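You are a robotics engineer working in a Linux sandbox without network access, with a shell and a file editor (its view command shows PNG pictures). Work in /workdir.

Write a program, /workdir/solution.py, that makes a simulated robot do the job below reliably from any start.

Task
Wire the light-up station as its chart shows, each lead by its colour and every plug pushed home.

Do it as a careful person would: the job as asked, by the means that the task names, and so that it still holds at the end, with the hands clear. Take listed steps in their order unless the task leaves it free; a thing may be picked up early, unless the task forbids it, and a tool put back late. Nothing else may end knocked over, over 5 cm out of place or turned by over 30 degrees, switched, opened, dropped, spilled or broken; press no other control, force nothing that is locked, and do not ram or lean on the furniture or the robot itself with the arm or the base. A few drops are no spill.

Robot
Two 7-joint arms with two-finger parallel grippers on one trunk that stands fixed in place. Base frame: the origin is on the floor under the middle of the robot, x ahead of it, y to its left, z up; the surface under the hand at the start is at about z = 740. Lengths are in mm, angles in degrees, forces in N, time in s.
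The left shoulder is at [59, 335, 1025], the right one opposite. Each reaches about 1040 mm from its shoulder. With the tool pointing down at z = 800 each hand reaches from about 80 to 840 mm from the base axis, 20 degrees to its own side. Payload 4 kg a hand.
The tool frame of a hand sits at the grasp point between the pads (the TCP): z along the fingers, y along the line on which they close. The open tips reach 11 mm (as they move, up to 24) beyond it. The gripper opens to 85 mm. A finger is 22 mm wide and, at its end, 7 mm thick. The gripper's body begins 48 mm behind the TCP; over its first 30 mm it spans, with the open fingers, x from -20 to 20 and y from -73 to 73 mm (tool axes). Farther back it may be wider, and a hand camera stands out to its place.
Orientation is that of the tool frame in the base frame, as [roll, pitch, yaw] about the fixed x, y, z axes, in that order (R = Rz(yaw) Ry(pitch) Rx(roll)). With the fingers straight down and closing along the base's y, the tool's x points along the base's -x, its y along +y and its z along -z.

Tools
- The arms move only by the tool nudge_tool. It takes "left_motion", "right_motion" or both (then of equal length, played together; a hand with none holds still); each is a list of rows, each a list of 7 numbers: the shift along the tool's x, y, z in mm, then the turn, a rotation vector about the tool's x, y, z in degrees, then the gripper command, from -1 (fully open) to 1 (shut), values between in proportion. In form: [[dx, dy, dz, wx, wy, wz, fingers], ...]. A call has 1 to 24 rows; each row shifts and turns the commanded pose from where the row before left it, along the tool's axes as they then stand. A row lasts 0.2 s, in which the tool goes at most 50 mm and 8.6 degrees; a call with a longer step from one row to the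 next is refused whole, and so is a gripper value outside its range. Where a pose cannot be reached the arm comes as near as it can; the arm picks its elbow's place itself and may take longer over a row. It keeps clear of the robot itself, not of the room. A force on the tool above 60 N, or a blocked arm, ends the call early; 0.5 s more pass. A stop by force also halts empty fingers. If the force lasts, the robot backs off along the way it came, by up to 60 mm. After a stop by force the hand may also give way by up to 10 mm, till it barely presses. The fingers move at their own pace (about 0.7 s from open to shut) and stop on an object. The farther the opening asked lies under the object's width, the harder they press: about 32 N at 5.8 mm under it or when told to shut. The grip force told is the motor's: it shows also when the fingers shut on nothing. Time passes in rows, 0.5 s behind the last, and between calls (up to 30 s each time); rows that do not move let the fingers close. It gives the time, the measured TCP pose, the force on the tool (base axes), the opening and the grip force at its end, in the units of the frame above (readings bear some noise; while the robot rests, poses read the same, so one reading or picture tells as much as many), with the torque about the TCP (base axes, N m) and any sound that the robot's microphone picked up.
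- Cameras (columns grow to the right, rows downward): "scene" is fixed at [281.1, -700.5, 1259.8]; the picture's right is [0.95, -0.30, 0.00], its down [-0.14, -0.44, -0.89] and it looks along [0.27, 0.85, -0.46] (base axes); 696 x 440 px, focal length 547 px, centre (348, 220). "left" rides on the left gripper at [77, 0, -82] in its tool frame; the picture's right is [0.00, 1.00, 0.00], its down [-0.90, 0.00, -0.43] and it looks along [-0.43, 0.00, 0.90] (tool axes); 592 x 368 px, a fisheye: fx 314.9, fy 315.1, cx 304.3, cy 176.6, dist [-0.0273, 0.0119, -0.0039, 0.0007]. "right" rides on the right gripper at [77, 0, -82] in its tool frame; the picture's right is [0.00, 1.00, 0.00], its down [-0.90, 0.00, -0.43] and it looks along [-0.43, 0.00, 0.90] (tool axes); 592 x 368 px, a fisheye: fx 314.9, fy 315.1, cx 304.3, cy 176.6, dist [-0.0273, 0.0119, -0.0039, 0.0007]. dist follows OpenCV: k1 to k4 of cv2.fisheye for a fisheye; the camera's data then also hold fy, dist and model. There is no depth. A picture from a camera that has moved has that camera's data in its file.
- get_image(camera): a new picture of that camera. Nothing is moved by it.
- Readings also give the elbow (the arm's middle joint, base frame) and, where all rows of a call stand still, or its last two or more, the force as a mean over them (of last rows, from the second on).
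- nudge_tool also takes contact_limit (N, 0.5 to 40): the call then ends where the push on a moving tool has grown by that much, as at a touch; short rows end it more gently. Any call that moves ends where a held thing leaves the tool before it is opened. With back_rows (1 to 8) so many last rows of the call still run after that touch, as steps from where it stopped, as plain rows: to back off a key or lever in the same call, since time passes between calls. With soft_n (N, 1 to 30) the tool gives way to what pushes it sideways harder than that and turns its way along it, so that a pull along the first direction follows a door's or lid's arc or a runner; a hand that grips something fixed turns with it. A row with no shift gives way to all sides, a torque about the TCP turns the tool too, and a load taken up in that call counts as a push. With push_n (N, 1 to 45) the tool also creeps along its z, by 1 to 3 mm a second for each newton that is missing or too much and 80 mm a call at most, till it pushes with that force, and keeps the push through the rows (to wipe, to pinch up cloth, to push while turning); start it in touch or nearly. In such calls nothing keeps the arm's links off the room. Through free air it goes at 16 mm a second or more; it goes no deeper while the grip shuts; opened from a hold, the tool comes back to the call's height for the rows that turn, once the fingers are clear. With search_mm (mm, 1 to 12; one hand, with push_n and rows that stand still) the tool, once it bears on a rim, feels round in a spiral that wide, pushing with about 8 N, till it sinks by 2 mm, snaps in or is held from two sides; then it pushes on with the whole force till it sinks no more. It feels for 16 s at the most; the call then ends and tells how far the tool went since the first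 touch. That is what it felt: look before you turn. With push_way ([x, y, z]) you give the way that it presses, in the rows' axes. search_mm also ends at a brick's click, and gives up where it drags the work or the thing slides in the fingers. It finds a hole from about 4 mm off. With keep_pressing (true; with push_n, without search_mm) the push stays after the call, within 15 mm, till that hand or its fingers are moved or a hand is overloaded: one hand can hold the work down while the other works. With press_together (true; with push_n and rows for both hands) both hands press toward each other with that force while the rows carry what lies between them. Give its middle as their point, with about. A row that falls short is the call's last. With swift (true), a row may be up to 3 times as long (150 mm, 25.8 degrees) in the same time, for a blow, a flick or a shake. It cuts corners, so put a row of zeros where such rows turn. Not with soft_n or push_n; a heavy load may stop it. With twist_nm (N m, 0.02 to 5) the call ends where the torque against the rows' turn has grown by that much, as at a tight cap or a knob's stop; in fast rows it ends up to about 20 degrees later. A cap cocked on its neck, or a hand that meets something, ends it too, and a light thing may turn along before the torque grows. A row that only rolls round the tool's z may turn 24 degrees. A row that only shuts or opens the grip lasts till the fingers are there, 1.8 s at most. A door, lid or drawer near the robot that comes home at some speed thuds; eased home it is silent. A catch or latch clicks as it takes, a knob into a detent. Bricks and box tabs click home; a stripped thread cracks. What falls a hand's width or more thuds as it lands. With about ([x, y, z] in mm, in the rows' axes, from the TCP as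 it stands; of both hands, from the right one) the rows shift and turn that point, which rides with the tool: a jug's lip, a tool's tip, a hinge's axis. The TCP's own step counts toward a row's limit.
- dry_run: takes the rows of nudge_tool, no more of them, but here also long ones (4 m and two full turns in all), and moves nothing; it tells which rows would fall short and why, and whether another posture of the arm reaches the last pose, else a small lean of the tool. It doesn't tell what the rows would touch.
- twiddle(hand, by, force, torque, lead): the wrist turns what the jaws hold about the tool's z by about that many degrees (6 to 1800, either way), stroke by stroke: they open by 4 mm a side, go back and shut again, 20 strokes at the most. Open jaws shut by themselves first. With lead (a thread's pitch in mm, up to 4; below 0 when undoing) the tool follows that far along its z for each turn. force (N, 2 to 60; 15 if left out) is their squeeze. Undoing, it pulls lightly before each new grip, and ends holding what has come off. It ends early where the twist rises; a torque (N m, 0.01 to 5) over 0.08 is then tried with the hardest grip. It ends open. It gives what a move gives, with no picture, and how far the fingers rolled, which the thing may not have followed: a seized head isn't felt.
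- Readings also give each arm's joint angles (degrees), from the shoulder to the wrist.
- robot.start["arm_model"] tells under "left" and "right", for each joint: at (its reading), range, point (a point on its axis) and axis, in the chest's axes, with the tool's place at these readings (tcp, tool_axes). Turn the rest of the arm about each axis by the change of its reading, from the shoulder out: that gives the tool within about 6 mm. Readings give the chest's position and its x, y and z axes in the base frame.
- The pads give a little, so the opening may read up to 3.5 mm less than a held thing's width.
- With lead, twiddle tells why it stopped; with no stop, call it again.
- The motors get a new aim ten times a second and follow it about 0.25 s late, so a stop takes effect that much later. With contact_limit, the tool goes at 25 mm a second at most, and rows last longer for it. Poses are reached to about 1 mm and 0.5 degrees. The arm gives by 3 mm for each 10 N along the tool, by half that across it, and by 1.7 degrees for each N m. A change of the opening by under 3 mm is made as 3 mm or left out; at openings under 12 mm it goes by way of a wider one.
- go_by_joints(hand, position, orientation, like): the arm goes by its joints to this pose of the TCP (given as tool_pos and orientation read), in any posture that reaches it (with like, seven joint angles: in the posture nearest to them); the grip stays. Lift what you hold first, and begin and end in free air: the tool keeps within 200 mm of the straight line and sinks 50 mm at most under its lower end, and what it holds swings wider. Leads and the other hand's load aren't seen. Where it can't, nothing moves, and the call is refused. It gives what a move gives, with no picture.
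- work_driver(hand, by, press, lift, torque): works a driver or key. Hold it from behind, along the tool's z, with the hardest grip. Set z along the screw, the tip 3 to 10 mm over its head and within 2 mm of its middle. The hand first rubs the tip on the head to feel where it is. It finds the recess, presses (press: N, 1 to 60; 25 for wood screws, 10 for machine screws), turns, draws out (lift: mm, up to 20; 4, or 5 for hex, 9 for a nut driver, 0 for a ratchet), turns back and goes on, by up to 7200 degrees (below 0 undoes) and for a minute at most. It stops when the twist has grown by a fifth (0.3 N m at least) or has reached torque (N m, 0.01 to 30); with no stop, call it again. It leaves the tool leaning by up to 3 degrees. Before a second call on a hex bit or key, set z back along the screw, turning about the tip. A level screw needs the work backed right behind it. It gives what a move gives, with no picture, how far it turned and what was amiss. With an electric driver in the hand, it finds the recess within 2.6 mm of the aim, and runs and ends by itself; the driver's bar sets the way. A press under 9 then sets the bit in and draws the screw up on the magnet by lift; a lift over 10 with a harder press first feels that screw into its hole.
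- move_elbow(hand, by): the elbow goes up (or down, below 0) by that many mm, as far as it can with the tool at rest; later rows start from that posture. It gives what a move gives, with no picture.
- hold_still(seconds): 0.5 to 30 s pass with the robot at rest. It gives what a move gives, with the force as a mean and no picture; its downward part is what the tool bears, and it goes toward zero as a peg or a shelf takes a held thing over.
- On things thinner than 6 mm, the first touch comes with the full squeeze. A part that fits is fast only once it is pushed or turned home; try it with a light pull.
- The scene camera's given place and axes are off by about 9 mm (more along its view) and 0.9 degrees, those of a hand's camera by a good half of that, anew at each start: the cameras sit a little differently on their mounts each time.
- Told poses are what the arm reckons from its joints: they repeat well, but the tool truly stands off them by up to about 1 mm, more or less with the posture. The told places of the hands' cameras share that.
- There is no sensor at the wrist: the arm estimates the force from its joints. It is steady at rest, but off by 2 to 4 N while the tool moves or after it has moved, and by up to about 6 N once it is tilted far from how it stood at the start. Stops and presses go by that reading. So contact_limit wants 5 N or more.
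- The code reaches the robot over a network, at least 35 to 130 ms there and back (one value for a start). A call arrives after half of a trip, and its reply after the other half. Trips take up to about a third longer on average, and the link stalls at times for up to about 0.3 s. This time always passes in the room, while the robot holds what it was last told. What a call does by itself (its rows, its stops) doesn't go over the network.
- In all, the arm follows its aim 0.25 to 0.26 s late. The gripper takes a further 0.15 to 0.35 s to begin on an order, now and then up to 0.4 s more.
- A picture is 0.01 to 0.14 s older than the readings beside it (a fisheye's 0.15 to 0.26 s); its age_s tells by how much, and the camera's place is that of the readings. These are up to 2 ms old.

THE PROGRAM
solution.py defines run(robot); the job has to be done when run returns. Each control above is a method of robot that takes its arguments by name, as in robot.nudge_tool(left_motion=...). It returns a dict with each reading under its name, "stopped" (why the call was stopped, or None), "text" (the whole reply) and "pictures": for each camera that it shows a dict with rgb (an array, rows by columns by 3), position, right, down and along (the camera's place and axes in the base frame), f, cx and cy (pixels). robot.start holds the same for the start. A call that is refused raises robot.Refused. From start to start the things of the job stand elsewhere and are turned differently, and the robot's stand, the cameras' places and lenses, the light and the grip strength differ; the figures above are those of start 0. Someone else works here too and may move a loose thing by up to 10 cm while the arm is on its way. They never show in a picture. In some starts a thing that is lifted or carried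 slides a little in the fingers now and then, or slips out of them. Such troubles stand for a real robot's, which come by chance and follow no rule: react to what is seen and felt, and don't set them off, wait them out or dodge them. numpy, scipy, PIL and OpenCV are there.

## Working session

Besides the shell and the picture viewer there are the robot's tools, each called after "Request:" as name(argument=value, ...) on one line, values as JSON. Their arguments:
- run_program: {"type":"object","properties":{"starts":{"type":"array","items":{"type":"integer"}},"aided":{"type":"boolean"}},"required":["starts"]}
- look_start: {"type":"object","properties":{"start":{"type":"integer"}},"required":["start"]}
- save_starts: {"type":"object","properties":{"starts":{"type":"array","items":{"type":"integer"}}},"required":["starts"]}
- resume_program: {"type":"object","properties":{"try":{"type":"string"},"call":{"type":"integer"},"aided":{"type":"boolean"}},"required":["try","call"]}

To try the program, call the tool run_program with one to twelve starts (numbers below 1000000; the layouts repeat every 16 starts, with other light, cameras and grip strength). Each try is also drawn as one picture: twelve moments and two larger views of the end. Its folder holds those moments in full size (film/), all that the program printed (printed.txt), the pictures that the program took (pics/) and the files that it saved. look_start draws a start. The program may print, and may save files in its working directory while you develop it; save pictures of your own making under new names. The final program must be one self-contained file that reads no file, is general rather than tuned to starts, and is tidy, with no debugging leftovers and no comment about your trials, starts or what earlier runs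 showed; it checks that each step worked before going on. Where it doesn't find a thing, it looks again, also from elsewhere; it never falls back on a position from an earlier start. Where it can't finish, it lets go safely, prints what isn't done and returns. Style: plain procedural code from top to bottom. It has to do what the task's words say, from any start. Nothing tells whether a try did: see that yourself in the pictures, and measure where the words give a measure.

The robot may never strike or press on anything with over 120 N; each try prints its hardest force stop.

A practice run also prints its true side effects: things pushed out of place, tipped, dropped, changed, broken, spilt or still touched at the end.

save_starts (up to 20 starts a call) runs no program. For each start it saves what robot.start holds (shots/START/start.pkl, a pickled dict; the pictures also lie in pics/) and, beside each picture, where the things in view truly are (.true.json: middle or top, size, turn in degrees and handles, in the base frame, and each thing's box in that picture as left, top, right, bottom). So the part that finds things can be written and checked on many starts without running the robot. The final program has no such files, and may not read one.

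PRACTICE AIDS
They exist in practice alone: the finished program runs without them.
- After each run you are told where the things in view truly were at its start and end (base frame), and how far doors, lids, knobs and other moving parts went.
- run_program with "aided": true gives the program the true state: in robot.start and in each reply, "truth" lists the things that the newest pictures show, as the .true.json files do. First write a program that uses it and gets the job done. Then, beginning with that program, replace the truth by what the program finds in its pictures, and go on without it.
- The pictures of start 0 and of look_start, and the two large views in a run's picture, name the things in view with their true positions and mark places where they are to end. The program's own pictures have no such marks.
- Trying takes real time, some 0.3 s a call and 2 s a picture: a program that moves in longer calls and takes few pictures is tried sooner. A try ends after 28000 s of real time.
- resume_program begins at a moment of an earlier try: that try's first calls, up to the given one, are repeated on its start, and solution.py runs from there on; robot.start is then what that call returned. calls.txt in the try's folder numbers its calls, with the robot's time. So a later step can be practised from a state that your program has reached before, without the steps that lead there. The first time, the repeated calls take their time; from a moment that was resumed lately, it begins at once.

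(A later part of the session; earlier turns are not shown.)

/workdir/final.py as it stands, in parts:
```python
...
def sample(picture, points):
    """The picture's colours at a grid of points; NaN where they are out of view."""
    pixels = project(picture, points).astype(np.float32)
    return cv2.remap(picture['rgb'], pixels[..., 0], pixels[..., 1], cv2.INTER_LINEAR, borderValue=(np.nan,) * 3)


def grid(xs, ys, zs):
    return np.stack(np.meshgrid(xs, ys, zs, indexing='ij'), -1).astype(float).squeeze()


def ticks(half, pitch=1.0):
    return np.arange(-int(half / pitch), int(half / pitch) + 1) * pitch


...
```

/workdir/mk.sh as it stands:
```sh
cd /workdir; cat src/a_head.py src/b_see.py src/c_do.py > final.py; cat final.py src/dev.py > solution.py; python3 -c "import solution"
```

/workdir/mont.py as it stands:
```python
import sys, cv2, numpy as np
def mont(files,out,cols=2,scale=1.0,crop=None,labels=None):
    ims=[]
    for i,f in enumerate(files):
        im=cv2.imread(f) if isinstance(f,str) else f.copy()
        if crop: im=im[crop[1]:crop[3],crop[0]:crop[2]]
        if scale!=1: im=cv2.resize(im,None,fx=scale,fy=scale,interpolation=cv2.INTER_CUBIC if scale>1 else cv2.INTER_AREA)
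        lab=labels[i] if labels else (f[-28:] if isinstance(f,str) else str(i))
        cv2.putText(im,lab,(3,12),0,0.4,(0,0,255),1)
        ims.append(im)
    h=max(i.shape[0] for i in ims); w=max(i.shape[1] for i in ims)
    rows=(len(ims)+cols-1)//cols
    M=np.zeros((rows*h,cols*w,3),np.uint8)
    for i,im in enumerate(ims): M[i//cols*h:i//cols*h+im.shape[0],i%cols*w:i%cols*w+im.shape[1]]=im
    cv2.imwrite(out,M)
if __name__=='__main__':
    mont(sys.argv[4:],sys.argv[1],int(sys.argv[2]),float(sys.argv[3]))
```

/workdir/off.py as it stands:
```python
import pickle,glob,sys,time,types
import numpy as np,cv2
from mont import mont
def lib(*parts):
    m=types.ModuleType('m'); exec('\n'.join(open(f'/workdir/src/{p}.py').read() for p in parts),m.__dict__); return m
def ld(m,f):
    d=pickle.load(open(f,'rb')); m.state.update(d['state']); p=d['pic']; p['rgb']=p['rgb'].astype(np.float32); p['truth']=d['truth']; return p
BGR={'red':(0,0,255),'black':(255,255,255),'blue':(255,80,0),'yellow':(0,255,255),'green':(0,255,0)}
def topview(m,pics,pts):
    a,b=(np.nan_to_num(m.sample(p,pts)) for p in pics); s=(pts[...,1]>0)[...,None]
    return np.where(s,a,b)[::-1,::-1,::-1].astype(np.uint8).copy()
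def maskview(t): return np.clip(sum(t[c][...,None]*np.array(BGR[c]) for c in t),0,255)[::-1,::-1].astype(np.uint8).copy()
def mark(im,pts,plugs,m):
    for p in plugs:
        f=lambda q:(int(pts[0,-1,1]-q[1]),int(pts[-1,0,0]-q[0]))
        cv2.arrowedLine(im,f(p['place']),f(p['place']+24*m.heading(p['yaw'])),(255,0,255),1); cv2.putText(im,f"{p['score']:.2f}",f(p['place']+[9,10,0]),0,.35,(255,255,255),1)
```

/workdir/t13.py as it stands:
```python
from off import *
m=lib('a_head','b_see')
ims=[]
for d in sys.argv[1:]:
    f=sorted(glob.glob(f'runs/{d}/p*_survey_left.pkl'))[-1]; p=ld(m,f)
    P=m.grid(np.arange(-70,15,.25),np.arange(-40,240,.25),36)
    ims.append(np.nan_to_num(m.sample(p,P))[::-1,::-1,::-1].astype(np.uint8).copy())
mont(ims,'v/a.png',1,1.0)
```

Request:
run_program(starts=[12,15,3,17,28,31])

```text
start 12: the program ran to its end; ended at 622 s after 427 calls; force stops 0; side effects: none; picture: runs/038_start12/film.png
truly, at the start (base frame, mm): red lead middle [635.0, -16.0, 742.0]; red plug middle [637.0, 185.0, 746.0], turned -1.0 degrees; red plug middle [632.0, -217.0, 746.0], turned 179.0 degrees; blue lead middle [537.0, 44.0, 742.0]; blue plug middle [525.0, 245.0, 745.0], turned 3.0 degrees; blue plug middle [547.0, -157.0, 745.0], turned -177.0 degrees; black lead middle [620.0, 52.0, 742.0]; black plug middle [628.0, 253.0, 746.0], turned -3.0 degrees; black plug middle [610.0, -149.0, 746.0], turned 178.0 degrees; yellow lead middle [456.0, 23.0, 742.0]; yellow plug middle [454.0, 226.0, 746.0], turned 0.0 degrees; yellow plug middle [456.0, -180.0, 746.0], turned -180.0 degrees; green lead middle [489.0, -46.0, 742.0]; green plug middle [486.0, 158.0, 745.0], turned 1.0 degrees; green plug middle [491.0, -249.0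, 745.0], turned -179.0 degrees; brass guide plate middle [500.0, -445.0, 744.0], turned -86.0 degrees
truly, at the end (base frame, mm): red lead middle [541.0, 120.0, 762.0]; red plug middle [646.0, 175.0, 776.0], turned -107.0 degrees; red plug middle [646.0, 66.0, 776.0], turned -71.0 degrees; blue lead middle [548.0, -77.0, 759.0]; blue plug middle [646.0, -129.0, 776.0], turned -91.0 degrees; blue plug middle [645.0, -66.0, 776.0], turned -89.0 degrees; black lead middle [540.0, 163.0, 759.0]; black plug middle [646.0, 217.0, 776.0], turned -90.0 degrees; black plug middle [646.0, 110.0, 776.0], turned -90.0 degrees; yellow lead middle [543.0, -98.0, 759.0]; yellow plug middle [648.0, -22.0, 776.0], turned -90.0 degrees; yellow plug middle [648.0, -172.0, 776.0], turned -90.0 degrees; green lead middle [567.0, -117.0, 768.0]; green plug middle [648.0, 22.0, 776.0], turned -90.0 degrees; green plug middle [649.0, -256.0, 776.0], turned -90.0 degrees; brass guide plate middle [500.0, -445.0, 744.0], turned -86.0 degrees
All five leads are plugged in.

start 15: the program ran to its end; ended at 574 s after 372 calls; force stops 0; side effects: none; picture: runs/038_start15/film.png
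truly, at the start (base frame, mm): red lead middle [622.0, -64.0, 742.0]; red plug middle [636.0, 137.0, 746.0], turned -4.0 degrees; red plug middle [607.0, -265.0, 746.0], turned 176.0 degrees; blue lead middle [532.0, -56.0, 744.0]; blue plug middle [515.0, 144.0, 745.0], turned 3.0 degrees; blue plug middle [540.0, -257.0, 745.0], turned 178.0 degrees; black lead middle [550.0, -51.0, 742.0]; black plug middle [595.0, 145.0, 746.0], turned -15.0 degrees; black plug middle [495.0, -244.0, 746.0], turned 170.0 degrees; yellow lead middle [465.0, -132.0, 742.0]; yellow plug middle [460.0, 71.0, 746.0], turned 1.0 degrees; yellow plug middle [468.0, -335.0, 746.0], turned -179.0 degrees; green lead middle [429.0, -138.0, 742.0]; green plug middle [430.0, 65.0, 745.0], turned 0.0 degrees; green plug middle [427.0, -342.0, 745.0], turned 180.0 degrees
truly, at the end (base frame, mm): red lead middle [540.0, 19.0, 759.0]; red plug middle [646.0, 75.0, 777.0], turned -90.0 degrees; red plug middle [646.0, -34.0, 776.0], turned -90.0 degrees; blue lead middle [540.0, -198.0, 758.0]; blue plug middle [646.0, -166.0, 776.0], turned -90.0 degrees; blue plug middle [646.0, -230.0, 776.0], turned -90.0 degrees; black lead middle [540.0, 63.0, 759.0]; black plug middle [646.0, 117.0, 776.0], turned -90.0 degrees; black plug middle [646.0, 10.0, 776.0], turned -90.0 degrees; yellow lead middle [542.0, -198.0, 760.0]; yellow plug middle [647.0, -122.0, 775.0], turned -90.0 degrees; yellow plug middle [648.0, -272.0, 776.0], turned -90.0 degrees; green lead middle [567.0, -218.0, 767.0]; green plug middle [648.0, -78.0, 776.0], turned -90.0 degrees; green plug middle [648.0, -356.0, 776.0], turned -90.0 degrees; brass guide plate middle [500.0, -545.0, 744.0], turned -86.0 degrees
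All five leads are plugged in.

start 3: the program ran to its end; ended at 485 s after 340 calls; force stops 0; side effects: none; picture: runs/038_start3/film.png
truly, at the start (base frame, mm): red lead middle [628.0, 32.0, 742.0]; red plug middle [629.0, 233.0, 746.0], turned -1.0 degrees; red plug middle [625.0, -169.0, 746.0], turned 179.0 degrees; blue lead middle [576.0, -1.0, 742.0]; blue plug middle [562.0, 199.0, 745.0], turned 4.0 degrees; blue plug middle [589.0, -202.0, 745.0], turned -176.0 degrees; black lead middle [515.0, -6.0, 742.0]; black plug middle [517.0, 195.0, 746.0], turned -1.0 degrees; black plug middle [512.0, -208.0, 746.0], turned 179.0 degrees; yellow lead middle [474.0, -10.0, 742.0]; yellow plug middle [474.0, 193.0, 746.0], turned 0.0 degrees; yellow plug middle [473.0, -213.0, 746.0], turned 180.0 degrees; green lead middle [435.0, -27.0, 742.0]; green plug middle [425.0, 177.0, 745.0], turned 3.0 degrees; green plug middle [444.0, -230.0, 745.0], turned -177.0 degrees
truly, at the end (base frame, mm): red lead middle [541.0, 120.0, 757.0]; red plug middle [646.0, 175.0, 776.0], turned -90.0 degrees; red plug middle [646.0, 66.0, 776.0], turned -90.0 degrees; blue lead middle [540.0, -97.0, 759.0]; blue plug middle [646.0, -65.0, 776.0], turned -91.0 degrees; blue plug middle [646.0, -130.0, 776.0], turned -89.0 degrees; black lead middle [540.0, 164.0, 759.0]; black plug middle [646.0, 217.0, 776.0], turned -90.0 degrees; black plug middle [646.0, 110.0, 776.0], turned -90.0 degrees; yellow lead middle [543.0, -97.0, 760.0]; yellow plug middle [648.0, -22.0, 776.0], turned -90.0 degrees; yellow plug middle [648.0, -172.0, 776.0], turned -90.0 degrees; green lead middle [567.0, -118.0, 768.0]; green plug middle [648.0, 22.0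, 776.0], turned -90.0 degrees; green plug middle [649.0, -256.0, 776.0], turned -90.0 degrees; brass guide plate middle [500.0, -445.0, 744.0], turned -86.0 degrees
All five leads are plugged in.

start 17: the program ran to its end; ended at 468 s after 328 calls; force stops 0; side effects: none; picture: runs/038_start17/film.png
truly, at the start (base frame, mm): red lead middle [630.0, -17.0, 742.0]; red plug middle [637.0, 185.0, 746.0], turned -2.0 degrees; red plug middle [621.0, -218.0, 746.0], turned 178.0 degrees; blue lead middle [548.0, 16.0, 742.0]; blue plug middle [547.0, 217.0, 745.0], turned 0.0 degrees; blue plug middle [547.0, -185.0, 745.0], turned -180.0 degrees; black lead middle [515.0, -3.0, 742.0]; black plug middle [515.0, 199.0, 746.0], turned 0.0 degrees; black plug middle [514.0, -204.0, 746.0], turned 180.0 degrees; yellow lead middle [473.0, 48.0, 742.0]; yellow plug middle [475.0, 251.0, 746.0], turned -1.0 degrees; yellow plug middle [469.0, -155.0, 746.0], turned 179.0 degrees; green lead middle [412.0, -38.0, 742.0]; green plug middle [422.0, 165.0, 745.0], turned -3.0 degrees; green plug middle [400.0, -241.0, 745.0], turned 177.0 degrees; brass guide plate middle [500.0, -445.0, 744.0], turned -86.0 degrees
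truly, at the end (base frame, mm): red lead middle [541.0, 119.0, 757.0]; red plug middle [646.0, 175.0, 776.0], turned -90.0 degrees; red plug middle [646.0, 66.0, 776.0], turned -90.0 degrees; blue lead middle [540.0, -95.0, 758.0]; blue plug middle [645.0, -65.0, 776.0], turned -92.0 degrees; blue plug middle [646.0, -130.0, 776.0], turned -90.0 degrees; black lead middle [540.0, 162.0, 759.0]; black plug middle [646.0, 217.0, 776.0], turned -90.0 degrees; black plug middle [646.0, 110.0, 776.0], turned -90.0 degrees; yellow lead middle [543.0, -98.0, 760.0]; yellow plug middle [648.0, -22.0, 776.0], turned -90.0 degrees; yellow plug middle [648.0, -172.0, 776.0], turned -90.0 degrees; green lead middle [567.0, -117.0, 768.0]; green plug middle [648.0, 22.0, 776.0], turned -90.0 degrees; green plug middle [649.0, -256.0, 776.0], turned -90.0 degrees; brass guide plate middle [500.0, -445.0, 744.0], turned -86.0 degrees
All five leads are plugged in.

start 28: the program ran to its end; ended at 602 s after 393 calls; force stops 0; side effects: none; picture: runs/038_start28/film.png
truly, at the start (base frame, mm): red lead middle [635.0, -16.0, 742.0]; red plug middle [637.0, 185.0, 746.0], turned -1.0 degrees; red plug middle [632.0, -217.0, 746.0], turned 179.0 degrees; blue lead middle [537.0, 44.0, 742.0]; blue plug middle [525.0, 245.0, 745.0], turned 3.0 degrees; blue plug middle [547.0, -157.0, 745.0], turned -177.0 degrees; black lead middle [620.0, 52.0, 742.0]; black plug middle [628.0, 253.0, 746.0], turned -3.0 degrees; black plug middle [610.0, -149.0, 746.0], turned 178.0 degrees; yellow lead middle [456.0, 23.0, 742.0]; yellow plug middle [454.0, 226.0, 746.0], turned 0.0 degrees; yellow plug middle [456.0, -180.0, 746.0], turned -180.0 degrees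; green lead middle [489.0, -46.0, 742.0]; green plug middle [486.0, 158.0, 745.0], turned 1.0 degrees; green plug middle [491.0, -249.0, 745.0], turned -179.0 degrees; brass guide plate middle [500.0, -445.0, 744.0], turned -86.0 degrees
truly, at the end (base frame, mm): red lead middle [540.0, 122.0, 763.0]; red plug middle [646.0, 175.0, 776.0], turned -88.0 degrees; red plug middle [645.0, 66.0, 776.0], turned 156.0 degrees; blue lead middle [540.0, -98.0, 757.0]; blue plug middle [646.0, -66.0, 775.0], turned -91.0 degrees; blue plug middle [646.0, -130.0, 776.0], turned -90.0 degrees; black lead middle [540.0, 161.0, 759.0]; black plug middle [646.0, 217.0, 776.0], turned -90.0 degrees; black plug middle [646.0, 110.0, 777.0], turned -90.0 degrees; yellow lead middle [543.0, -97.0, 760.0]; yellow plug middle [648.0, -22.0, 776.0], turned -90.0 degrees; yellow plug middle [648.0, -172.0, 776.0], turned -90.0 degrees; green lead middle [567.0, -117.0, 768.0]; green plug middle [648.0, 22.0, 776.0], turned -90.0 degrees; green plug middle [649.0, -256.0, 776.0], turned -90.0 degrees; brass guide plate middle [500.0, -445.0, 744.0], turned -86.0 degrees
All five leads are plugged in.

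start 31: the program ran to its end; ended at 622 s after 430 calls; force stops 0; side effects: none; picture: runs/038_start31/film.png
truly, at the start (base frame, mm): red lead middle [622.0, -64.0, 742.0]; red plug middle [636.0, 137.0, 746.0], turned -4.0 degrees; red plug middle [607.0, -264.0, 746.0], turned 176.0 degrees; blue lead middle [532.0, -56.0, 744.0]; blue plug middle [515.0, 144.0, 745.0], turned 3.0 degrees; blue plug middle [540.0, -256.0, 745.0], turned 178.0 degrees; black lead middle [550.0, -51.0, 742.0]; black plug middle [595.0, 145.0, 746.0], turned -15.0 degrees; black plug middle [495.0, -243.0, 746.0], turned 170.0 degrees; yellow lead middle [465.0, -132.0, 742.0]; yellow plug middle [460.0, 71.0, 746.0], turned 1.0 degrees; yellow plug middle [468.0, -335.0, 746.0], turned -179.0 degrees; green lead middle [429.0, -138.0, 742.0]; green plug middle [430.0, 65.0, 745.0], turned 0.0 degrees; green plug middle [427.0, -342.0, 745.0], turned 180.0 degrees; brass guide plate middle [500.0, -545.0, 744.0], turned -86.0 degrees
truly, at the end (base frame, mm): red lead middle [541.0, 18.0, 757.0]; red plug middle [646.0, 75.0, 776.0], turned -90.0 degrees; red plug middle [646.0, -34.0, 776.0], turned -90.0 degrees; blue lead middle [540.0, -195.0, 758.0]; blue plug middle [646.0, -166.0, 776.0], turned -90.0 degrees; blue plug middle [646.0, -230.0, 776.0], turned -90.0 degrees; black lead middle [540.0, 64.0, 758.0]; black plug middle [646.0, 117.0, 775.0], turned -90.0 degrees; black plug middle [646.0, 10.0, 776.0], turned -90.0 degrees; yellow lead middle [543.0, -198.0, 760.0]; yellow plug middle [648.0, -122.0, 776.0], turned -90.0 degrees; yellow plug middle [648.0, -272.0, 776.0], turned -90.0 degrees; green lead middle [567.0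, -217.0, 768.0]; green plug middle [648.0, -78.0, 776.0], turned -90.0 degrees; green plug middle [649.0, -356.0, 776.0], turned -91.0 degrees; brass guide plate middle [500.0, -545.0, 744.0], turned -86.0 degrees
All five leads are plugged in.
```

```bash
cd /workdir && python3 br.py 'runs/038*'; grep -c 'straddle.* True$' runs/038*/log.txt; grep -E '^> straddle.* True$' runs/038*/log.txt; grep -E '^< straddle False' runs/038*/log.txt; python3 t13.py 038_start12 038_start28
```

```text
038_start12 [659.1 -1.1 739.6 -0.1] [658.8 0.7 739.9 0.1] s0:10 rake(red [ -26 -218] -88 0) s1:10 rake(red [-21 182] 84 0) s2:10 rake(black [-31 254] 76 0) s3:10 shift(green [-173 155] 92 0) [-170 235 5] s4:10 RED + + J s5:8 BLACK + + s6:6 BLUE ! DROP l blue jig VIDEO [-173  238   78] put_back put_back s7:6 blue>yellow BLUE ! DROP r blue generator VIDEO [-119 -129  112] <THUD 365 carry> PLUG-FAIL put_back X13 X13 PLUG-FAIL put_back s8:6 BLUE + s9:5 BLUE + s10:4 YELLOW + + s11:2 GREEN + + s12:0
038_start15 J [659.8 -99.5 740.1 0.1] J [660. -98. 740.3 0.1] s0:10 blue>black rake(red [-23 237] 84 0) s1:10 blue>black shift(black [-164 -143] -96 0) [-180 -175 6] s2:10 blue>black RED draw_back TAKE-FAIL s3:10 blue>black RED ! DROP l red supply LED [-57 174  70] PLUG-FAIL put_back + s4:9 blue>black RED +2 s5:8 blue>black BLUE + + s6:6 BLACK ! DROP l black supply 3V [-119  216  112] <THUD 360 carry> PLUG-FAIL put_back + s7:5 shift(yellow [-191 -233] -84 0) [-195 -260 6] s8:5 BLACK + s9:4 YELLOW + +2 s10:2 GREEN + + s11:0
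038_start17 [659.4 0.2 739.9 -0.] [659.3 0.7 740. 0.1] s0:10 rake(red [-22 183] 84 0) s1:10 RED + + s2:8 BLUE ! DROP l blue jig VIDEO [-213  166  107] <THUD 171 carry> + PLUG-FAIL put_back J s3:7 shift(green [-259 -239] -92 0) [-265 -265 5] s4:7 BLUE ! DROP l blue jig VIDEO [-163   27  102] PLUG-FAIL put_back s5:7 BLUE +2 s6:6 BLACK + + s7:4 YELLOW + + s8:2 GREEN + + s9:0
038_start28 J [658. 0.1 739.5 -0.1] [659.9 -0.1 740. 0.1] s0:10 rake(red [ -27 -218] -88 0) s1:10 rake(red [-22 184] 88 0) s2:10 rake(black [-31 253] 76 0) s3:10 shift(green [-173 154] 88 0) [-170 235 5] s4:10 RED ! DROP l red supply LED [-64 175  75] PLUG-FAIL put_back ! DROP r red jig LAMP [-166  -52  113] <THUD 211 carry> PLUG-FAIL put_back s5:10 blue>red green>red shift(red [-134 -89] -40 0) [-140 -205 6] J s6:10 red>blue red>green RED + +5 s7:8 BLACK ! DROP r black jig LOGIC [-233 -117   95] <THUD 352 carry> + PLUG-FAIL put_back s8:7 BLACK + s9:6 BLUE + + s10:4 YELLOW + + s11:2 GREEN + + s12:0
038_start3 [660.3 1.3 740.2 0.2] [659.5 0.1 740.1 -0.] s0:10 shift(black [-143 194] 88 0) [-145 205 6] s1:10 rake(red [-30 232] 84 0) s2:10 BLUE + ! DROP l blue jig VIDEO [-56 -66  69] PLUG-FAIL put_back s3:9 BLUE + s4:8 RED + + s5:6 YELLOW + + s6:4 BLACK ! DROP r black jig LOGIC [-148 -191   49] put_back put_back s7:4 BLACK + + s8:2 GREEN + + s9:0
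038_start31 J [659.2 -98.5 739.6 0.2] J [658.2 -97.3 740.3 -0.2] s0:10 blue>black rake(red [-23 236] 80 0) s1:10 blue>black shift(red [ -50 -166] -92 0) [ -50 -205 6] s2:10 blue>black shift(black [-163 -146] -100 0) [-170 -155 6] ! DROP r black None [-161 -143   37] s3:10 blue>black shift(black [-163 -147] -104 0) [-170 -155 6] s4:10 blue>black shift(red [ -50 -206] -92 0) [ -50 -215 6] s5:10 blue>black RED + + s6:8 blue>black BLUE ! DROP r blue generator VIDEO [-121 -154   48] put_back put_back s7:8 blue>black BLUE ! DROP l blue jig VIDEO [-154  235   66] put_back put_back s8:8 blue>black BLUE + + s9:6 BLACK + + s10:4 shift(yellow [-197 168] 84 0) [-195 200 6] s11:4 YELLOW + + s12:2 GREEN + + s13:0
runs/038_start12/log.txt:15
runs/038_start15/log.txt:14
runs/038_start17/log.txt:13
runs/038_start28/log.txt:15
runs/038_start3/log.txt:14
runs/038_start31/log.txt:19
runs/038_start15/log.txt:< straddle False
```

View /workdir/v/a.png

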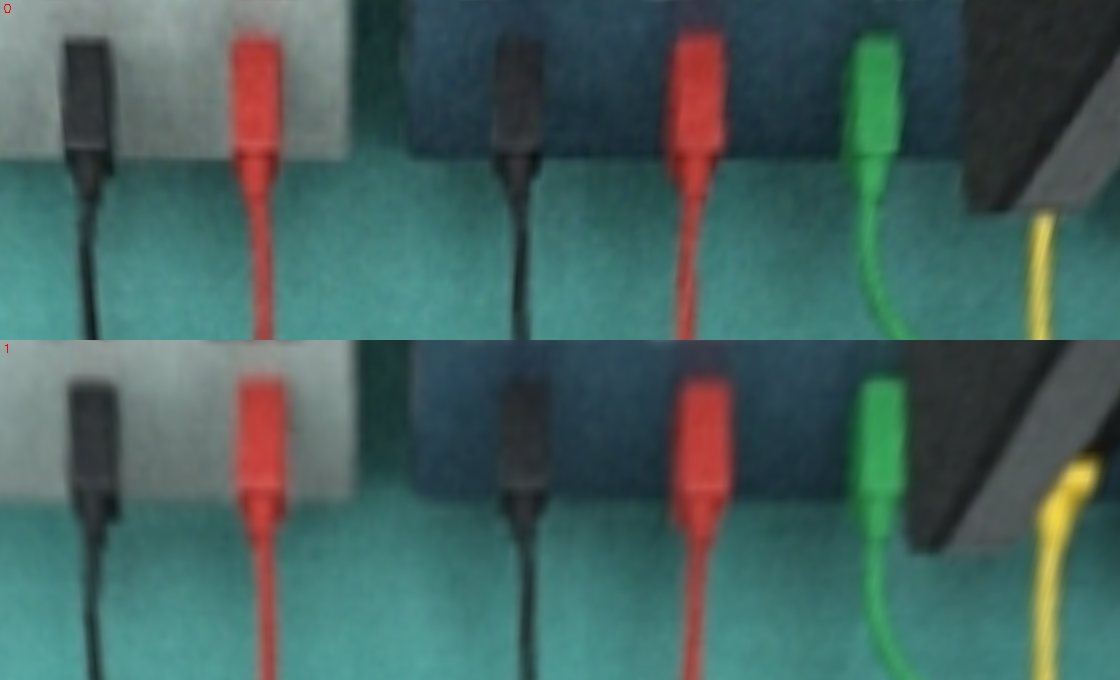

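```bash
cd /workdir && grep -B8 -A8 '^< straddle False' runs/038_start15/log.txt | cut -c1-230; echo; grep -A42 '! DROP r blue' runs/038_start12/log.txt | cut -c1-200; grep -B30 '! DROP r blue' runs/038_start12/log.txt | cut -c1-170 | grep -E 'take|straddle'
```

```text
< choose_order [red blue black yellow green]
> wire red
> take (red [-64. 233.] 104.0 0.88)
  142 take l [-63.8 231.2 139. ] [104.    0.1  -0.2] F[-1.6 -0.3 -1.9] o50.0 J[10, 45, -20, 73, 16, 65, 44] 
  pic 24 take left
> straddle <l red supply LED [104.   0.  -0.]> (red [-65. 234.] 104.0 0.95) False
  145 straddle l [-64.4 231.8  78.4] [104.   -0.1   0.4] F[-0.4 -0.7 -0.6] o20.0 J[10, 50, -19, 76, 17, 57, 44] 
  148 straddle l [-64.  231.8  35.8] [104.   -0.2   0.4] F[-1.6 -0.1  0.3] o20.0 J[10, 53, -18, 78, 18, 52, 43] stopped in row 13 (left hand): the force on the tool changed by as muc
< straddle False
> draw_back <l red supply LED [104.   0.  -0.]>
  150 draw_back l [-64.6 231.9  36. ] [104.   -0.2   0.4] F[-0.5 -0.3 -0.4] o25.9 J[10, 53, -18, 78, 18, 52, 43] 
  151 rise l [-65.2 230.6 129.3] [104.   -0.1   0.4] F[-0.6 -1.3 -1. ] o25.9 J[10, 46, -20, 73, 16, 64, 45] 
  153 draw_back l [-54.7 196.3 126. ] [104.    0.1  -0.3] F[ 0.1 -1.7 -1.5] o25.9 J[14, 49, -19, 68, 16, 66, 42] 
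  158 draw_back l [-54.6 196.8  25.1] [104.    0.1  -0.3] F[-0.3 -1.  -0.2] o25.9 J[14, 56, -17, 73, 18, 54, 40] 
  159 draw_back l [-54.7 196.7  25.1] [104.    0.1  -0.3] F[-0.1 -0.9 -0.2] o3.2 J[14, 56, -17, 73, 18, 54, 40] 
  165 draw_back l [-43.8 151.8  34.5] [104.    0.1  -0.3] F[ 1.1 -0.3 -1.3] o3.2 J[19, 59, -17, 64, 18, 59, 39] 
< draw_back None

! DROP r blue generator VIDEO [-119 -129  112]
  365 carry r [-119.2 -129.7  111.6] [-14.1   0.   -0.1] F[ 0.6 -0.1  1.2] o33.6 J[8, 42, -24, 86, 20, 56, 128]  heard: thud
  368 carry r [-119.2 -129.7  111.6] [-14.1   0.   -0.1] F[ 0.7 -0.1  1.1] o0.0 J[8, 42, -24, 86, 20, 56, 128] 
< plug_in False
> put_back <r blue generator VIDEO [-88.   0.   0.]>
  369 let_go r [-119.2 -129.7  111.6] [-14.1   0.   -0.1] F[ 0.7 -0.2  1.1] o28.8 J[8, 42, -24, 86, 20, 56, 128] 
  370 rise r [-119.4 -129.9  130.2] [-14.    0.   -0.1] F[1.5 0.1 0.2] o28.8 J[8, 41, -25, 85, 19, 58, 128] 
  372 park r [-240.9 -330.2  240.2] [-45.2   0.2   0. ] F[0.8 0.7 0.6] o28.8 J[-17, 12, -20, 107, 5, 62, 130] 
< put_back None
> plug_in <l blue jig VIDEO [84. 10. -0.]>
  375 carry l [-96.1 -65.9  95.7] [-0.1 10.2  0.1] F[ 1.  -1.  -0.6] o20.0 J[22, 58, -45, 68, 50, 65, 110] 
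  376 carry l [-44.3 -65.5  60.2] [-0.  10.1  0. ] F[ 0.9 -2.2 -1.4] o20.0 J[22, 65, -44, 57, 51, 66, 117] 
> probe
  377 probe l [-37.1 -66.1  59.8] [-0.   9.9  0. ] F[ 0.7 -1.  -0.8] o20.0 J[22, 66, -44, 55, 51, 67, 118] 
  380 probe l [-21.1 -67.5  59.6] [-0.3  9.2  0.2] F[-15.7   1.7   2.9] o20.0 J[23, 68, -44, 49, 50, 70, 122] 
< probe 10.099831593872917
> press
  380 press l [-21.1 -68.9  58.6] [-0.3  8.7  0.4] F[-24.    3.1   3.1] o20.0 J[23, 69, -44, 48, 50, 71, 123] 
  381 press l [-21.1 -69.8  58.5] [-0.3  8.5  3. ] F[-20.2   1.5   3.6] o20.0 J[26, 70, -43, 44, 50, 74, 124] 
  382 press l [-21.2 -69.   58.2] [-0.3  8.7 -2.8] F[-18.5   1.1   1.7] o20.0 J[20, 68, -47, 51, 51, 67, 122] 
  383 press l [-21.7 -69.8  56.7] [-0.4 11.5  0.2] F[-17.    0.8  -0.7] o20.0 J[23, 68, -44, 52, 53, 67, 119] 
  384 press l [-20.4 -69.7  58.9] [-0.2  5.7  0.2] F[-20.5   1.6  -0.5] o20.0 J[24, 71, -46, 42, 49, 75, 126] 
  385 press l [-21.1 -70.1  57.8] [0.8 8.4 0.2] F[-19.5  -0.4  -1.6] o20.0 J[23, 70, -45, 47, 50, 71, 122] 
  386 press l [-21.4 -68.6  57.7] [-2.3  8.9 -0.2] F[-18.7  -1.7  -1.4] o20.0 J[22, 69, -46, 49, 51, 70, 124] 
  387 press l [-20.9 -70.2  57.4] [-0.4  7.9  0.7] F[-37.2   5.3   4.4] o20.0 J[24, 70, -45, 45, 50, 73, 124] 
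  388 press l [-20.8 -70.8  57.1] [-0.4  7.5  3.5] F[-36.    4.5   2. ] o20.0 J[26, 71, -44, 41, 50, 76, 125] 
  389 press l [-20.7 -69.8  57.7] [-0.5  7.5 -2.5] F[-34.9   0.9   2.3] o20.0 J[21, 69, -46, 49, 49, 69, 124] 
  390 press l [-21.5 -70.5  56.1] [-0.6 10.7  0.3] F[-32.6   2.8  -0.3] o20.0 J[23, 68, -44, 51, 52, 68, 120] 
  391 press l [-20.1 -70.4  58.4] [-0.9  4.5  0.3] F[-36.6   2.8   1.8] o20.0 J[24, 72, -46, 39, 48, 77, 128] 
  392 press l [-20.8 -70.9  57.2] [0.4 7.6 0.4] F[-31.2  -0.7   0.2] o20.0 J[24, 70, -44, 45, 49, 73, 123] 
  392 press l [-21.2 -70.1  57.1] [-2.6  7.8  0.4] F[-34.7   0.4   1.4] o20.0 J[23, 70, -45, 46, 50, 72, 126] 
  393 ease_off l [-21.4 -70.4  56.6] [-0.2  9.9  0.2] F[-1.3 -2.6 -1.1] o20.0 J[23, 68, -44, 50, 51, 69, 121] 
< press False
> probe
  394 probe l [-36.  -69.6  57.3] [ 0.  10.   0.1] F[ 0.5 -2.4 -0.9] o20.0 J[23, 67, -43, 54, 51, 67, 118] 
  395 probe l [-36.8 -66.6  63.4] [-0.1 10.1  0.1] F[ 2.4 -1.1 -0.3] o20.0 J[22, 66, -43, 55, 51, 67, 118] 
  398 probe l [-21.2 -66.9  62.2] [-0.2  9.9  0.1] F[ 0.2 -1.4  0.3] o20.0 J[23, 68, -43, 50, 50, 69, 121] stopped in row 11 (left hand): the force on the tool changed by as muc
< probe 9.998903772817076
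> press
  400 press l [-21.  -67.4  62.6] [-0.1  8.8  0.3] F[-23.7   5.9   4.4] o20.0 J[23, 68, -43, 48, 49, 70, 123] 
  400 press l [-21.1 -68.3  62. ] [-0.1  9.   3.2] F[-21.1   4.2   3.5] o20.0 J[26, 69, -42, 44, 50, 74, 123] 
  402 press l [-20.8 -67.6  62.2] [-0.2  8.7 -3.1] F[-18.1   0.   -1.5] o20.0 J[21, 68, -45, 52, 48, 66, 122] 
  402 press l [-21.6 -68.2  60.7] [-0.3 11.7 -0.2] F[-19.1  -1.2  -0.5] o20.0 J[23, 66, -42, 53, 51, 66, 119] 
> take (blue [-164.  232.] 84.0 0.95)
  342 take l [-166.6  206.7  139.5] [84.1 10.  -0.1] F[ 0.6 -1.6  0.4] o50.4 J[3, 35, -30, 97, 31, 59, 49] 
  pic 40 take left
> straddle <l blue jig VIDEO [84. 10. -0.]> (blue [-168.  237.] 84.0 0.90) False
  345 straddle l [-168.4  229.9   80.1] [84.  10.  -0.1] F[ 2.  -1.2  0. ] o28.4 J[2, 40, -27, 103, 36, 50, 47] 
  348 straddle l [-168.6  229.1   29. ] [84. 10.  0.] F[ 1.2 -1.9 -1. ] o28.4 J[4, 45, -23, 104, 40, 43, 43] 
< straddle True
  349 take l [-168.4  229.5   30.2] [84. 10.  0.] F[ 1.3 -1.8 -0.3] o20.0 J[4, 45, -24, 104, 39, 44, 43] 
< take <l blue jig VIDEO [84. 10. -0.]>
> take (blue [-249. -157.] -88.0 0.97)
  351 take r [-248.8 -153.3  137.1] [-88.3   0.3   0.1] F[1.2 0.4 0.9] o50.4 J[24, 24, -4, 111, 3, 45, 62] 
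  pic 41 take right
> straddle <r blue generator VIDEO [-88.   0.   0.]> (blue [-250. -159.] -88.0 0.97) False
  354 straddle r [-250.8 -155.9   79.2] [-88.1   0.1   0.1] F[ 0.5 -0.2  1.5] o28.4 J[24, 30, -4, 115, 4, 34, 62] 
  357 straddle r [-250.7 -156.    27.7] [-88.1   0.2   0. ] F[ 1.1 -0.4  1.6] o28.4 J[24, 37, -3, 117, 5, 26, 61] 
< straddle True
  358 take r [-250.6 -155.6   28. ] [-88.1  -0.1   0. ] F[ 1.3 -0.3  0.5] o20.0 J[24, 37, -4, 117, 5, 26, 61] 
< take <r blue generator VIDEO [-88.   0.   0.]>
```

```bash
cd /workdir && grep -A130 '! DROP r blue' runs/038_start12/log.txt | tail -n +52 | cut -c1-150 | sed 's/J\[.*\]//' | head -90; cat > t14.py <<'E'
from off import *
m=lib('a_head','b_see')
ims=[];L=[]
d=sys.argv[1]
for a in sys.argv[2:]:
    n,x,y=a.split(','); f=glob.glob(f'runs/{d}/p{int(n):03d}_*')[0]; p=ld(m,f)
    P=m.grid(float(x)+m.ticks(40,.25),float(y)+m.ticks(40,.25),8)
    ims.append(np.nan_to_num(m.sample(p,P))[::-1,::-1,::-1].astype(np.uint8).copy()); L.append(a)
mont(ims,'v/a.png',4,1.0,labels=L)
E
grep -E -A2 '^> take \(blue' runs/038_start12/log.txt | grep -E '^> take|pic'
```

```text
  411 press l [-20.8 -69.8  60.3] [0.7 7.7 0.1] F[-33.1   1.5  -0.1] o20.0  
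  412 press l [-20.8 -68.3  60.4] [-2.5  7.7 -0.2] F[-32.5   0.1   2. ] o20.0  
  412 ease_off l [-21.  -67.9  60.6] [ 0.1  9.7 -0.2] F[-2.8 -0.8 -0.3] o20.0  
< press False
< plug_in False
> put_back <l blue jig VIDEO [84. 10. -0.]>
  414 carry l [-43.9 -66.6  61.4] [ 0.2 10.  -0.2] F[ 1.4 -1.5 -1.9] o20.0  
  415 carry l [-89.4 -66.9  80.8] [ 0.2 10.  -0.2] F[ 0.7 -0.5 -0.4] o20.0  
  416 carry l [-89.8 -69.7  80.3] [ 0.2 10.  -0.2] F[ 0.9 -0.8 -1.9] o20.0  
  416 carry l [-89.8 -69.6  48.2] [ 0.2 10.  -0.2] F[-0.3 -1.8 -1.2] o20.0  
  418 lay_down l [-89.8 -69.7  30.3] [ 0.2  9.9 -0.2] F[ 0.7 -3.5 -0.4] o20.0  
  420 let_go l [-89.6 -69.8  30.7] [ 0.2 10.  -0.2] F[ 1.  -3.6 -0.5] o29.3  
  421 rise l [-89.5 -69.8 129.9] [ 0.2 10.  -0.2] F[-0.4 -1.4 -0.1] o29.3  
  424 park l [-240.9  330.7  240.1] [44.9  0.2  0. ] F[ 0.4 -1.3 -1.3] o29.3  
< put_back None
< wire None
> survey -200 150 275
  426 survey l [-199.5  149.6  274.9] [0.1 0.1 0.3] F[ 1.1 -0.2 -1.1] o85.3 
  pic 42 survey left
  pic 43 survey right
  431 park l [-240.4  330.   238.9] [45.1 -0.2 -0.2] F[-0.6  0.3 -0.5] o85.3  [-45.2  -0.2  
< survey [[(blue [-105. -130.] 0.0 0.96) (blue [-91. -68.] -20.0 0.94) (yellow [-203. -178.] -88.0 0.96) (yellow [-204.  223.] 88.0 0.96) (green [-168
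> choose_order
< choose_order [blue yellow green]
> wire blue
> take (blue [-91. -68.] -20.0 0.94)
  434 take r [-94.2 -67.7 138.6] [-19.9   0.3  -0.1] F[0.6 0.7 0.8] o50.4  
  pic 44 take right
> straddle <r blue generator VIDEO [-24.   0.   0.]> (blue [-91. -69.] -24.0 0.97) False
  437 straddle r [-94.  -66.6  77.3] [-23.9  -0.1   0.2] F[1.4 1.  1.1] o28.4  
  440 straddle r [-93.7 -67.2  28. ] [-23.9  -0.1   0.1] F[ 0.9 -0.1  1. ] o28.4  
< straddle True
  442 take r [-93.9 -66.5  29.2] [-24.    0.2  -0.1] F[1.5 0.2 2.4] o20.0  
< take <r blue generator VIDEO [-24.   0.   0.]>
  443 carry r [-98.6 -67.7  73.4] [-24.    0.1  -0.2] F[ 1.2 -0.2  0. ] o20.0  
  444 carry r [-130.2 -128.3  121. ] [-20.3  -0.2  -0.3] F[0.9 0.2 0.2] o20.0  
> plug_in <r blue generator VIDEO [-24.   0.   0.]>
  445 carry r [ -91.4 -129.3   93.1] [ 0.1  0.1 -0.1] F[-0.1 -0.4  1. ] o20.0  
  447 carry r [ -41.1 -129.4   58.2] [ 0.   0.  -0.1] F[-0.6 -0.2  0.6] o20.0  
> probe
  447 probe r [ -32.8 -130.2   58.8] [ 0.1  0.1 -0.1] F[-0.6  1.  -0.3] o20.0  
  450 probe r [ -19.7 -129.9   60. ] [ 0.1 -0.4 -0.2] F[-1.3 -0.8  1.8] o20.0  stopped in row 11 (right hand): the force
< probe 7.331234215053204
> press
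  452 press r [ -15.6 -129.7   59.9] [ 0.1 -0.9 -0.2] F[-25.   -4.8  10.1] o20.0   heard: snap
  453 ease_off r [ -16.1 -129.8   59.5] [-0.2  0.3  0.1] F[-5.9 -0.6  2.5] o20.0  
< press True
< plug_in True
  454 let_go r [ -16.1 -129.8   59.5] [-0.2  0.3  0.1] F[-0.9  0.  -0.4] o28.8  
  455 rise r [ -14.2 -130.5  129.4] [-0.2  0.3  0.1] F[ 0.7 -0.4 -0.5] o28.8  
  458 park r [-240.8 -330.9  238.3] [-45.2   0.    0.5] F[2.  0.6 0.7] o28.8  
< wire None
> survey -200 150 275
  460 survey l [-200.7  149.7  274.5] [-0.1 -0.2 -0.1] F[ 0.  -0.6 -1. ] o85.3  [ 0.  -0.2  0
  pic 45 survey left
  pic 46 survey right
  466 park l [-240.   330.2  240.1] [44.6  0.2 -0.1] F[ 2.  -2.  -0.9] o85.3  [-45.    0.   
< survey [[(blue [-107. -132.] 8.0 0.93) (yellow [-204.  223.] 88.0 0.96) (yellow [-203. -178.] -88.0 0.95) (green [-170.  235.] 92.0 0.91) (green [-1
> choose_order
< choose_order [blue yellow green]
> wire blue
> take (blue [-107. -132.] 8.0 0.93)
  468 take r [-109.8 -131.2  137.5] [ 8.1 -0.4 -0.1] F[0.4 0.  1.1] o50.4  
  pic 47 take right
> straddle <r blue jig VIDEO [ 8.  0. -0.]> (blue [-107. -132.] 8.0 0.95) False
  471 straddle r [-110.7 -134.4   78.4] [8.1 0.1 0. ] F[0.8 0.9 0.7] o28.4  
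  474 straddle r [-110.7 -132.8   28.7] [ 8.1  0.  -0.1] F[-0.2  0.4  1.9] o28.4  
< straddle True
  475 take r [-110.7 -132.9   28.9] [ 8.1  0.1 -0.1] F[-0.3  0.3  1.9] o20.0  
< take <r blue jig VIDEO [ 8.  0. -0.]>
  476 carry r [-115.8 -133.2   75. ] [ 8.1  0.1 -0.1] F[0.2 0.5 0.5] o20.0  
  478 carry r [-130.7  -66.2  120. ] [-20.1   0.3   0. ] F[0.5 0.  0.2] o20.0  
> plug_in <r blue jig VIDEO [ 8.  0. -0.]>
  479 carry r [-92.  -66.1  94. ] [0. 0. 0.] F[0.9 0.1 1.5] o20.0  
  480 carry r [-41.1 -65.5  58.3] [0.  0.1 0. ] F[0.1 0.4 0.3] o20.0  
> probe
  481 probe r [-32.2 -66.   59. ] [-0.1  0.   0. ] F[-0.7  0.3 -1. ] o20.0  
  484 probe r [-21.4 -65.8  60. ] [ 0.  -0.6 -0.2] F[-1.7  0.2  3.2] o20.0  stopped in row 10 (right hand): the force o
< probe 5.604998012363762
> press
> take (blue [-133.  245.] 92.0 0.95)
  pic 36 take left
> take (blue [-113. -157.] -84.0 0.94)
  pic 37 take right
> take (blue [-164.  232.] 84.0 0.95)
  pic 40 take left
> take (blue [-249. -157.] -88.0 0.97)
  pic 41 take right
> take (blue [-91. -68.] -20.0 0.94)
  pic 44 take right
> take (blue [-107. -132.] 8.0 0.93)
  pic 47 take right
```

```bash
cd /workdir && python3 t14.py 038_start12 36,-133,245 40,-168,237 44,-91,-69 47,-107,-132 37,-113,-157 41,-250,-159; python3 - <<'E'
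import cv2,numpy as np,sys
sys.path.insert(0,'/workdir')
from off import *
a=cv2.imread('v/a.png'); m=lib('a_head','b_see'); p=ld(m,glob.glob('runs/038_start15/p024_*')[0])
P=m.grid(-65+m.ticks(40,.25),234+m.ticks(40,.25),8); im=np.nan_to_num(m.sample(p,P))[::-1,::-1,::-1].astype(np.uint8)
a[-im.shape[0]:,-im.shape[1]:]=im; cv2.imwrite('v/a.png',a)
E
```

```text
(no output)
```

View /workdir/v/a.png

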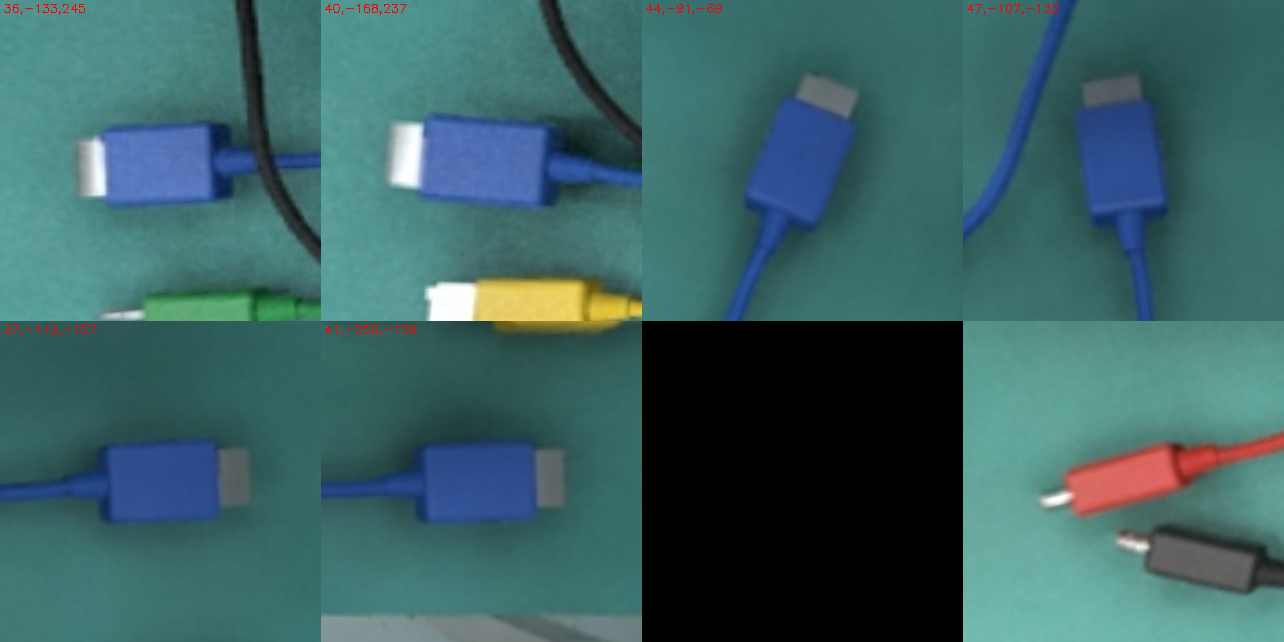

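```bash
cd /workdir && sh mk.sh && cp final.py solution.py && cp final.py sol_039.py && awk 'length>120' final.py; python3 -m pyflakes final.py 2>&1 | head; grep -n -E 'open\(|pickle|truth|LOG|DEV' final.py; wc -l final.py; md5sum solution.py; diff sol_033.py solution.py
```

```text
python3.13: No module named pyflakes
25:    'jig LOGIC': (110, 5.8, 0, -1, 0.8),
37:    'black': ('supply 3V', 'jig LOGIC'),
940 final.py
3ab3b09e8e867b075fec9170e6a5c563  solution.py
120c120
<     """Plays the rows of each hand; returns whether they all ran."""
---
>     """Plays the rows of each hand; returns whether they all ran.  A stop in free air may have loosened any plug."""
122a123,124
>     if reply['stopped'] and not limits:
>         state['doubted'] |= set(state['home'])
415a418,424
> def hidden_area(tint, points, plug):
>     """How many square mm of the plug's body lie under the cords of other leads."""
>     along, across = ((points - plug['place']) @ heading(plug['yaw'] + turn) for turn in (0, 90))
>     body = (abs(along) < HALF_BODY) & (abs(across) < PLUGS[plug['colour']][0] / 2 - 2)
>     return (uncovered(tint, plug['colour']) - tint[plug['colour']])[body].sum()
> 
> 
647a657,673
> def straddle(robot, hold, plug, covered):
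>     """Brings the open fingers down on both sides of the plug; returns whether they got there.
> 
>     Where a cord lies across the plug, they come down ahead of it and slide back, to push the cord out of the grip.
>     """
>     hand, position, attitude = hold['hand'], hold['position'], hold['attitude']
>     ahead = 28 * covered * heading(plug['yaw'])
>     if tilt_needed(dict(plug, place=plug['place'] + ahead)) > tilt_needed(plug):
>         return False
>     state[hand]['gap'] = PLUGS[plug['colour']][0] + 8
>     move(robot, {hand: (position + ahead + 50 * UP, attitude)})
>     move(robot, {hand: (position + ahead, attitude)}, step=4, contact_limit=9)
>     if covered:
>         move(robot, {hand: (position, attitude)}, step=3, contact_limit=9)
>     return abs(pose(hand)[0] - position).max() < 4
> 
> 
657,658c683,684
<     seen = find_plugs(tints(top_view(shoot(robot, hand), points)), points, colour)
<     seen = [near for near in seen
---
>     tint = tints(top_view(shoot(robot, hand), points))
>     seen = [near for near in find_plugs(tint, points, colour)
663,667c689,691
<     hold = plan_hold(seen[0], [hand], socket) or hold
<     state[hand]['gap'] = PLUGS[colour][0] + 8
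<     move(robot, {hand: (hold['position'] + 50 * UP, hold['attitude'])})
<     move(robot, {hand: (hold['position'], hold['attitude'])}, step=4, contact_limit=9)
<     if pose(hand)[0][2] - hold['position'][2] < 4:
---
>     plug = seen[0]
>     hold = plan_hold(plug, [hand], socket) or hold
>     if straddle(robot, hold, plug, hidden_area(tint, points, plug) > 8):
672c696
<     draw_back(robot, hold, heading(seen[0]['yaw']))
---
>     draw_back(robot, hold, heading(plug['yaw']))
865c889
<         if state['doubted'] and rechecks < 3:
---
>         if state['doubted'] and rechecks < 6:
```

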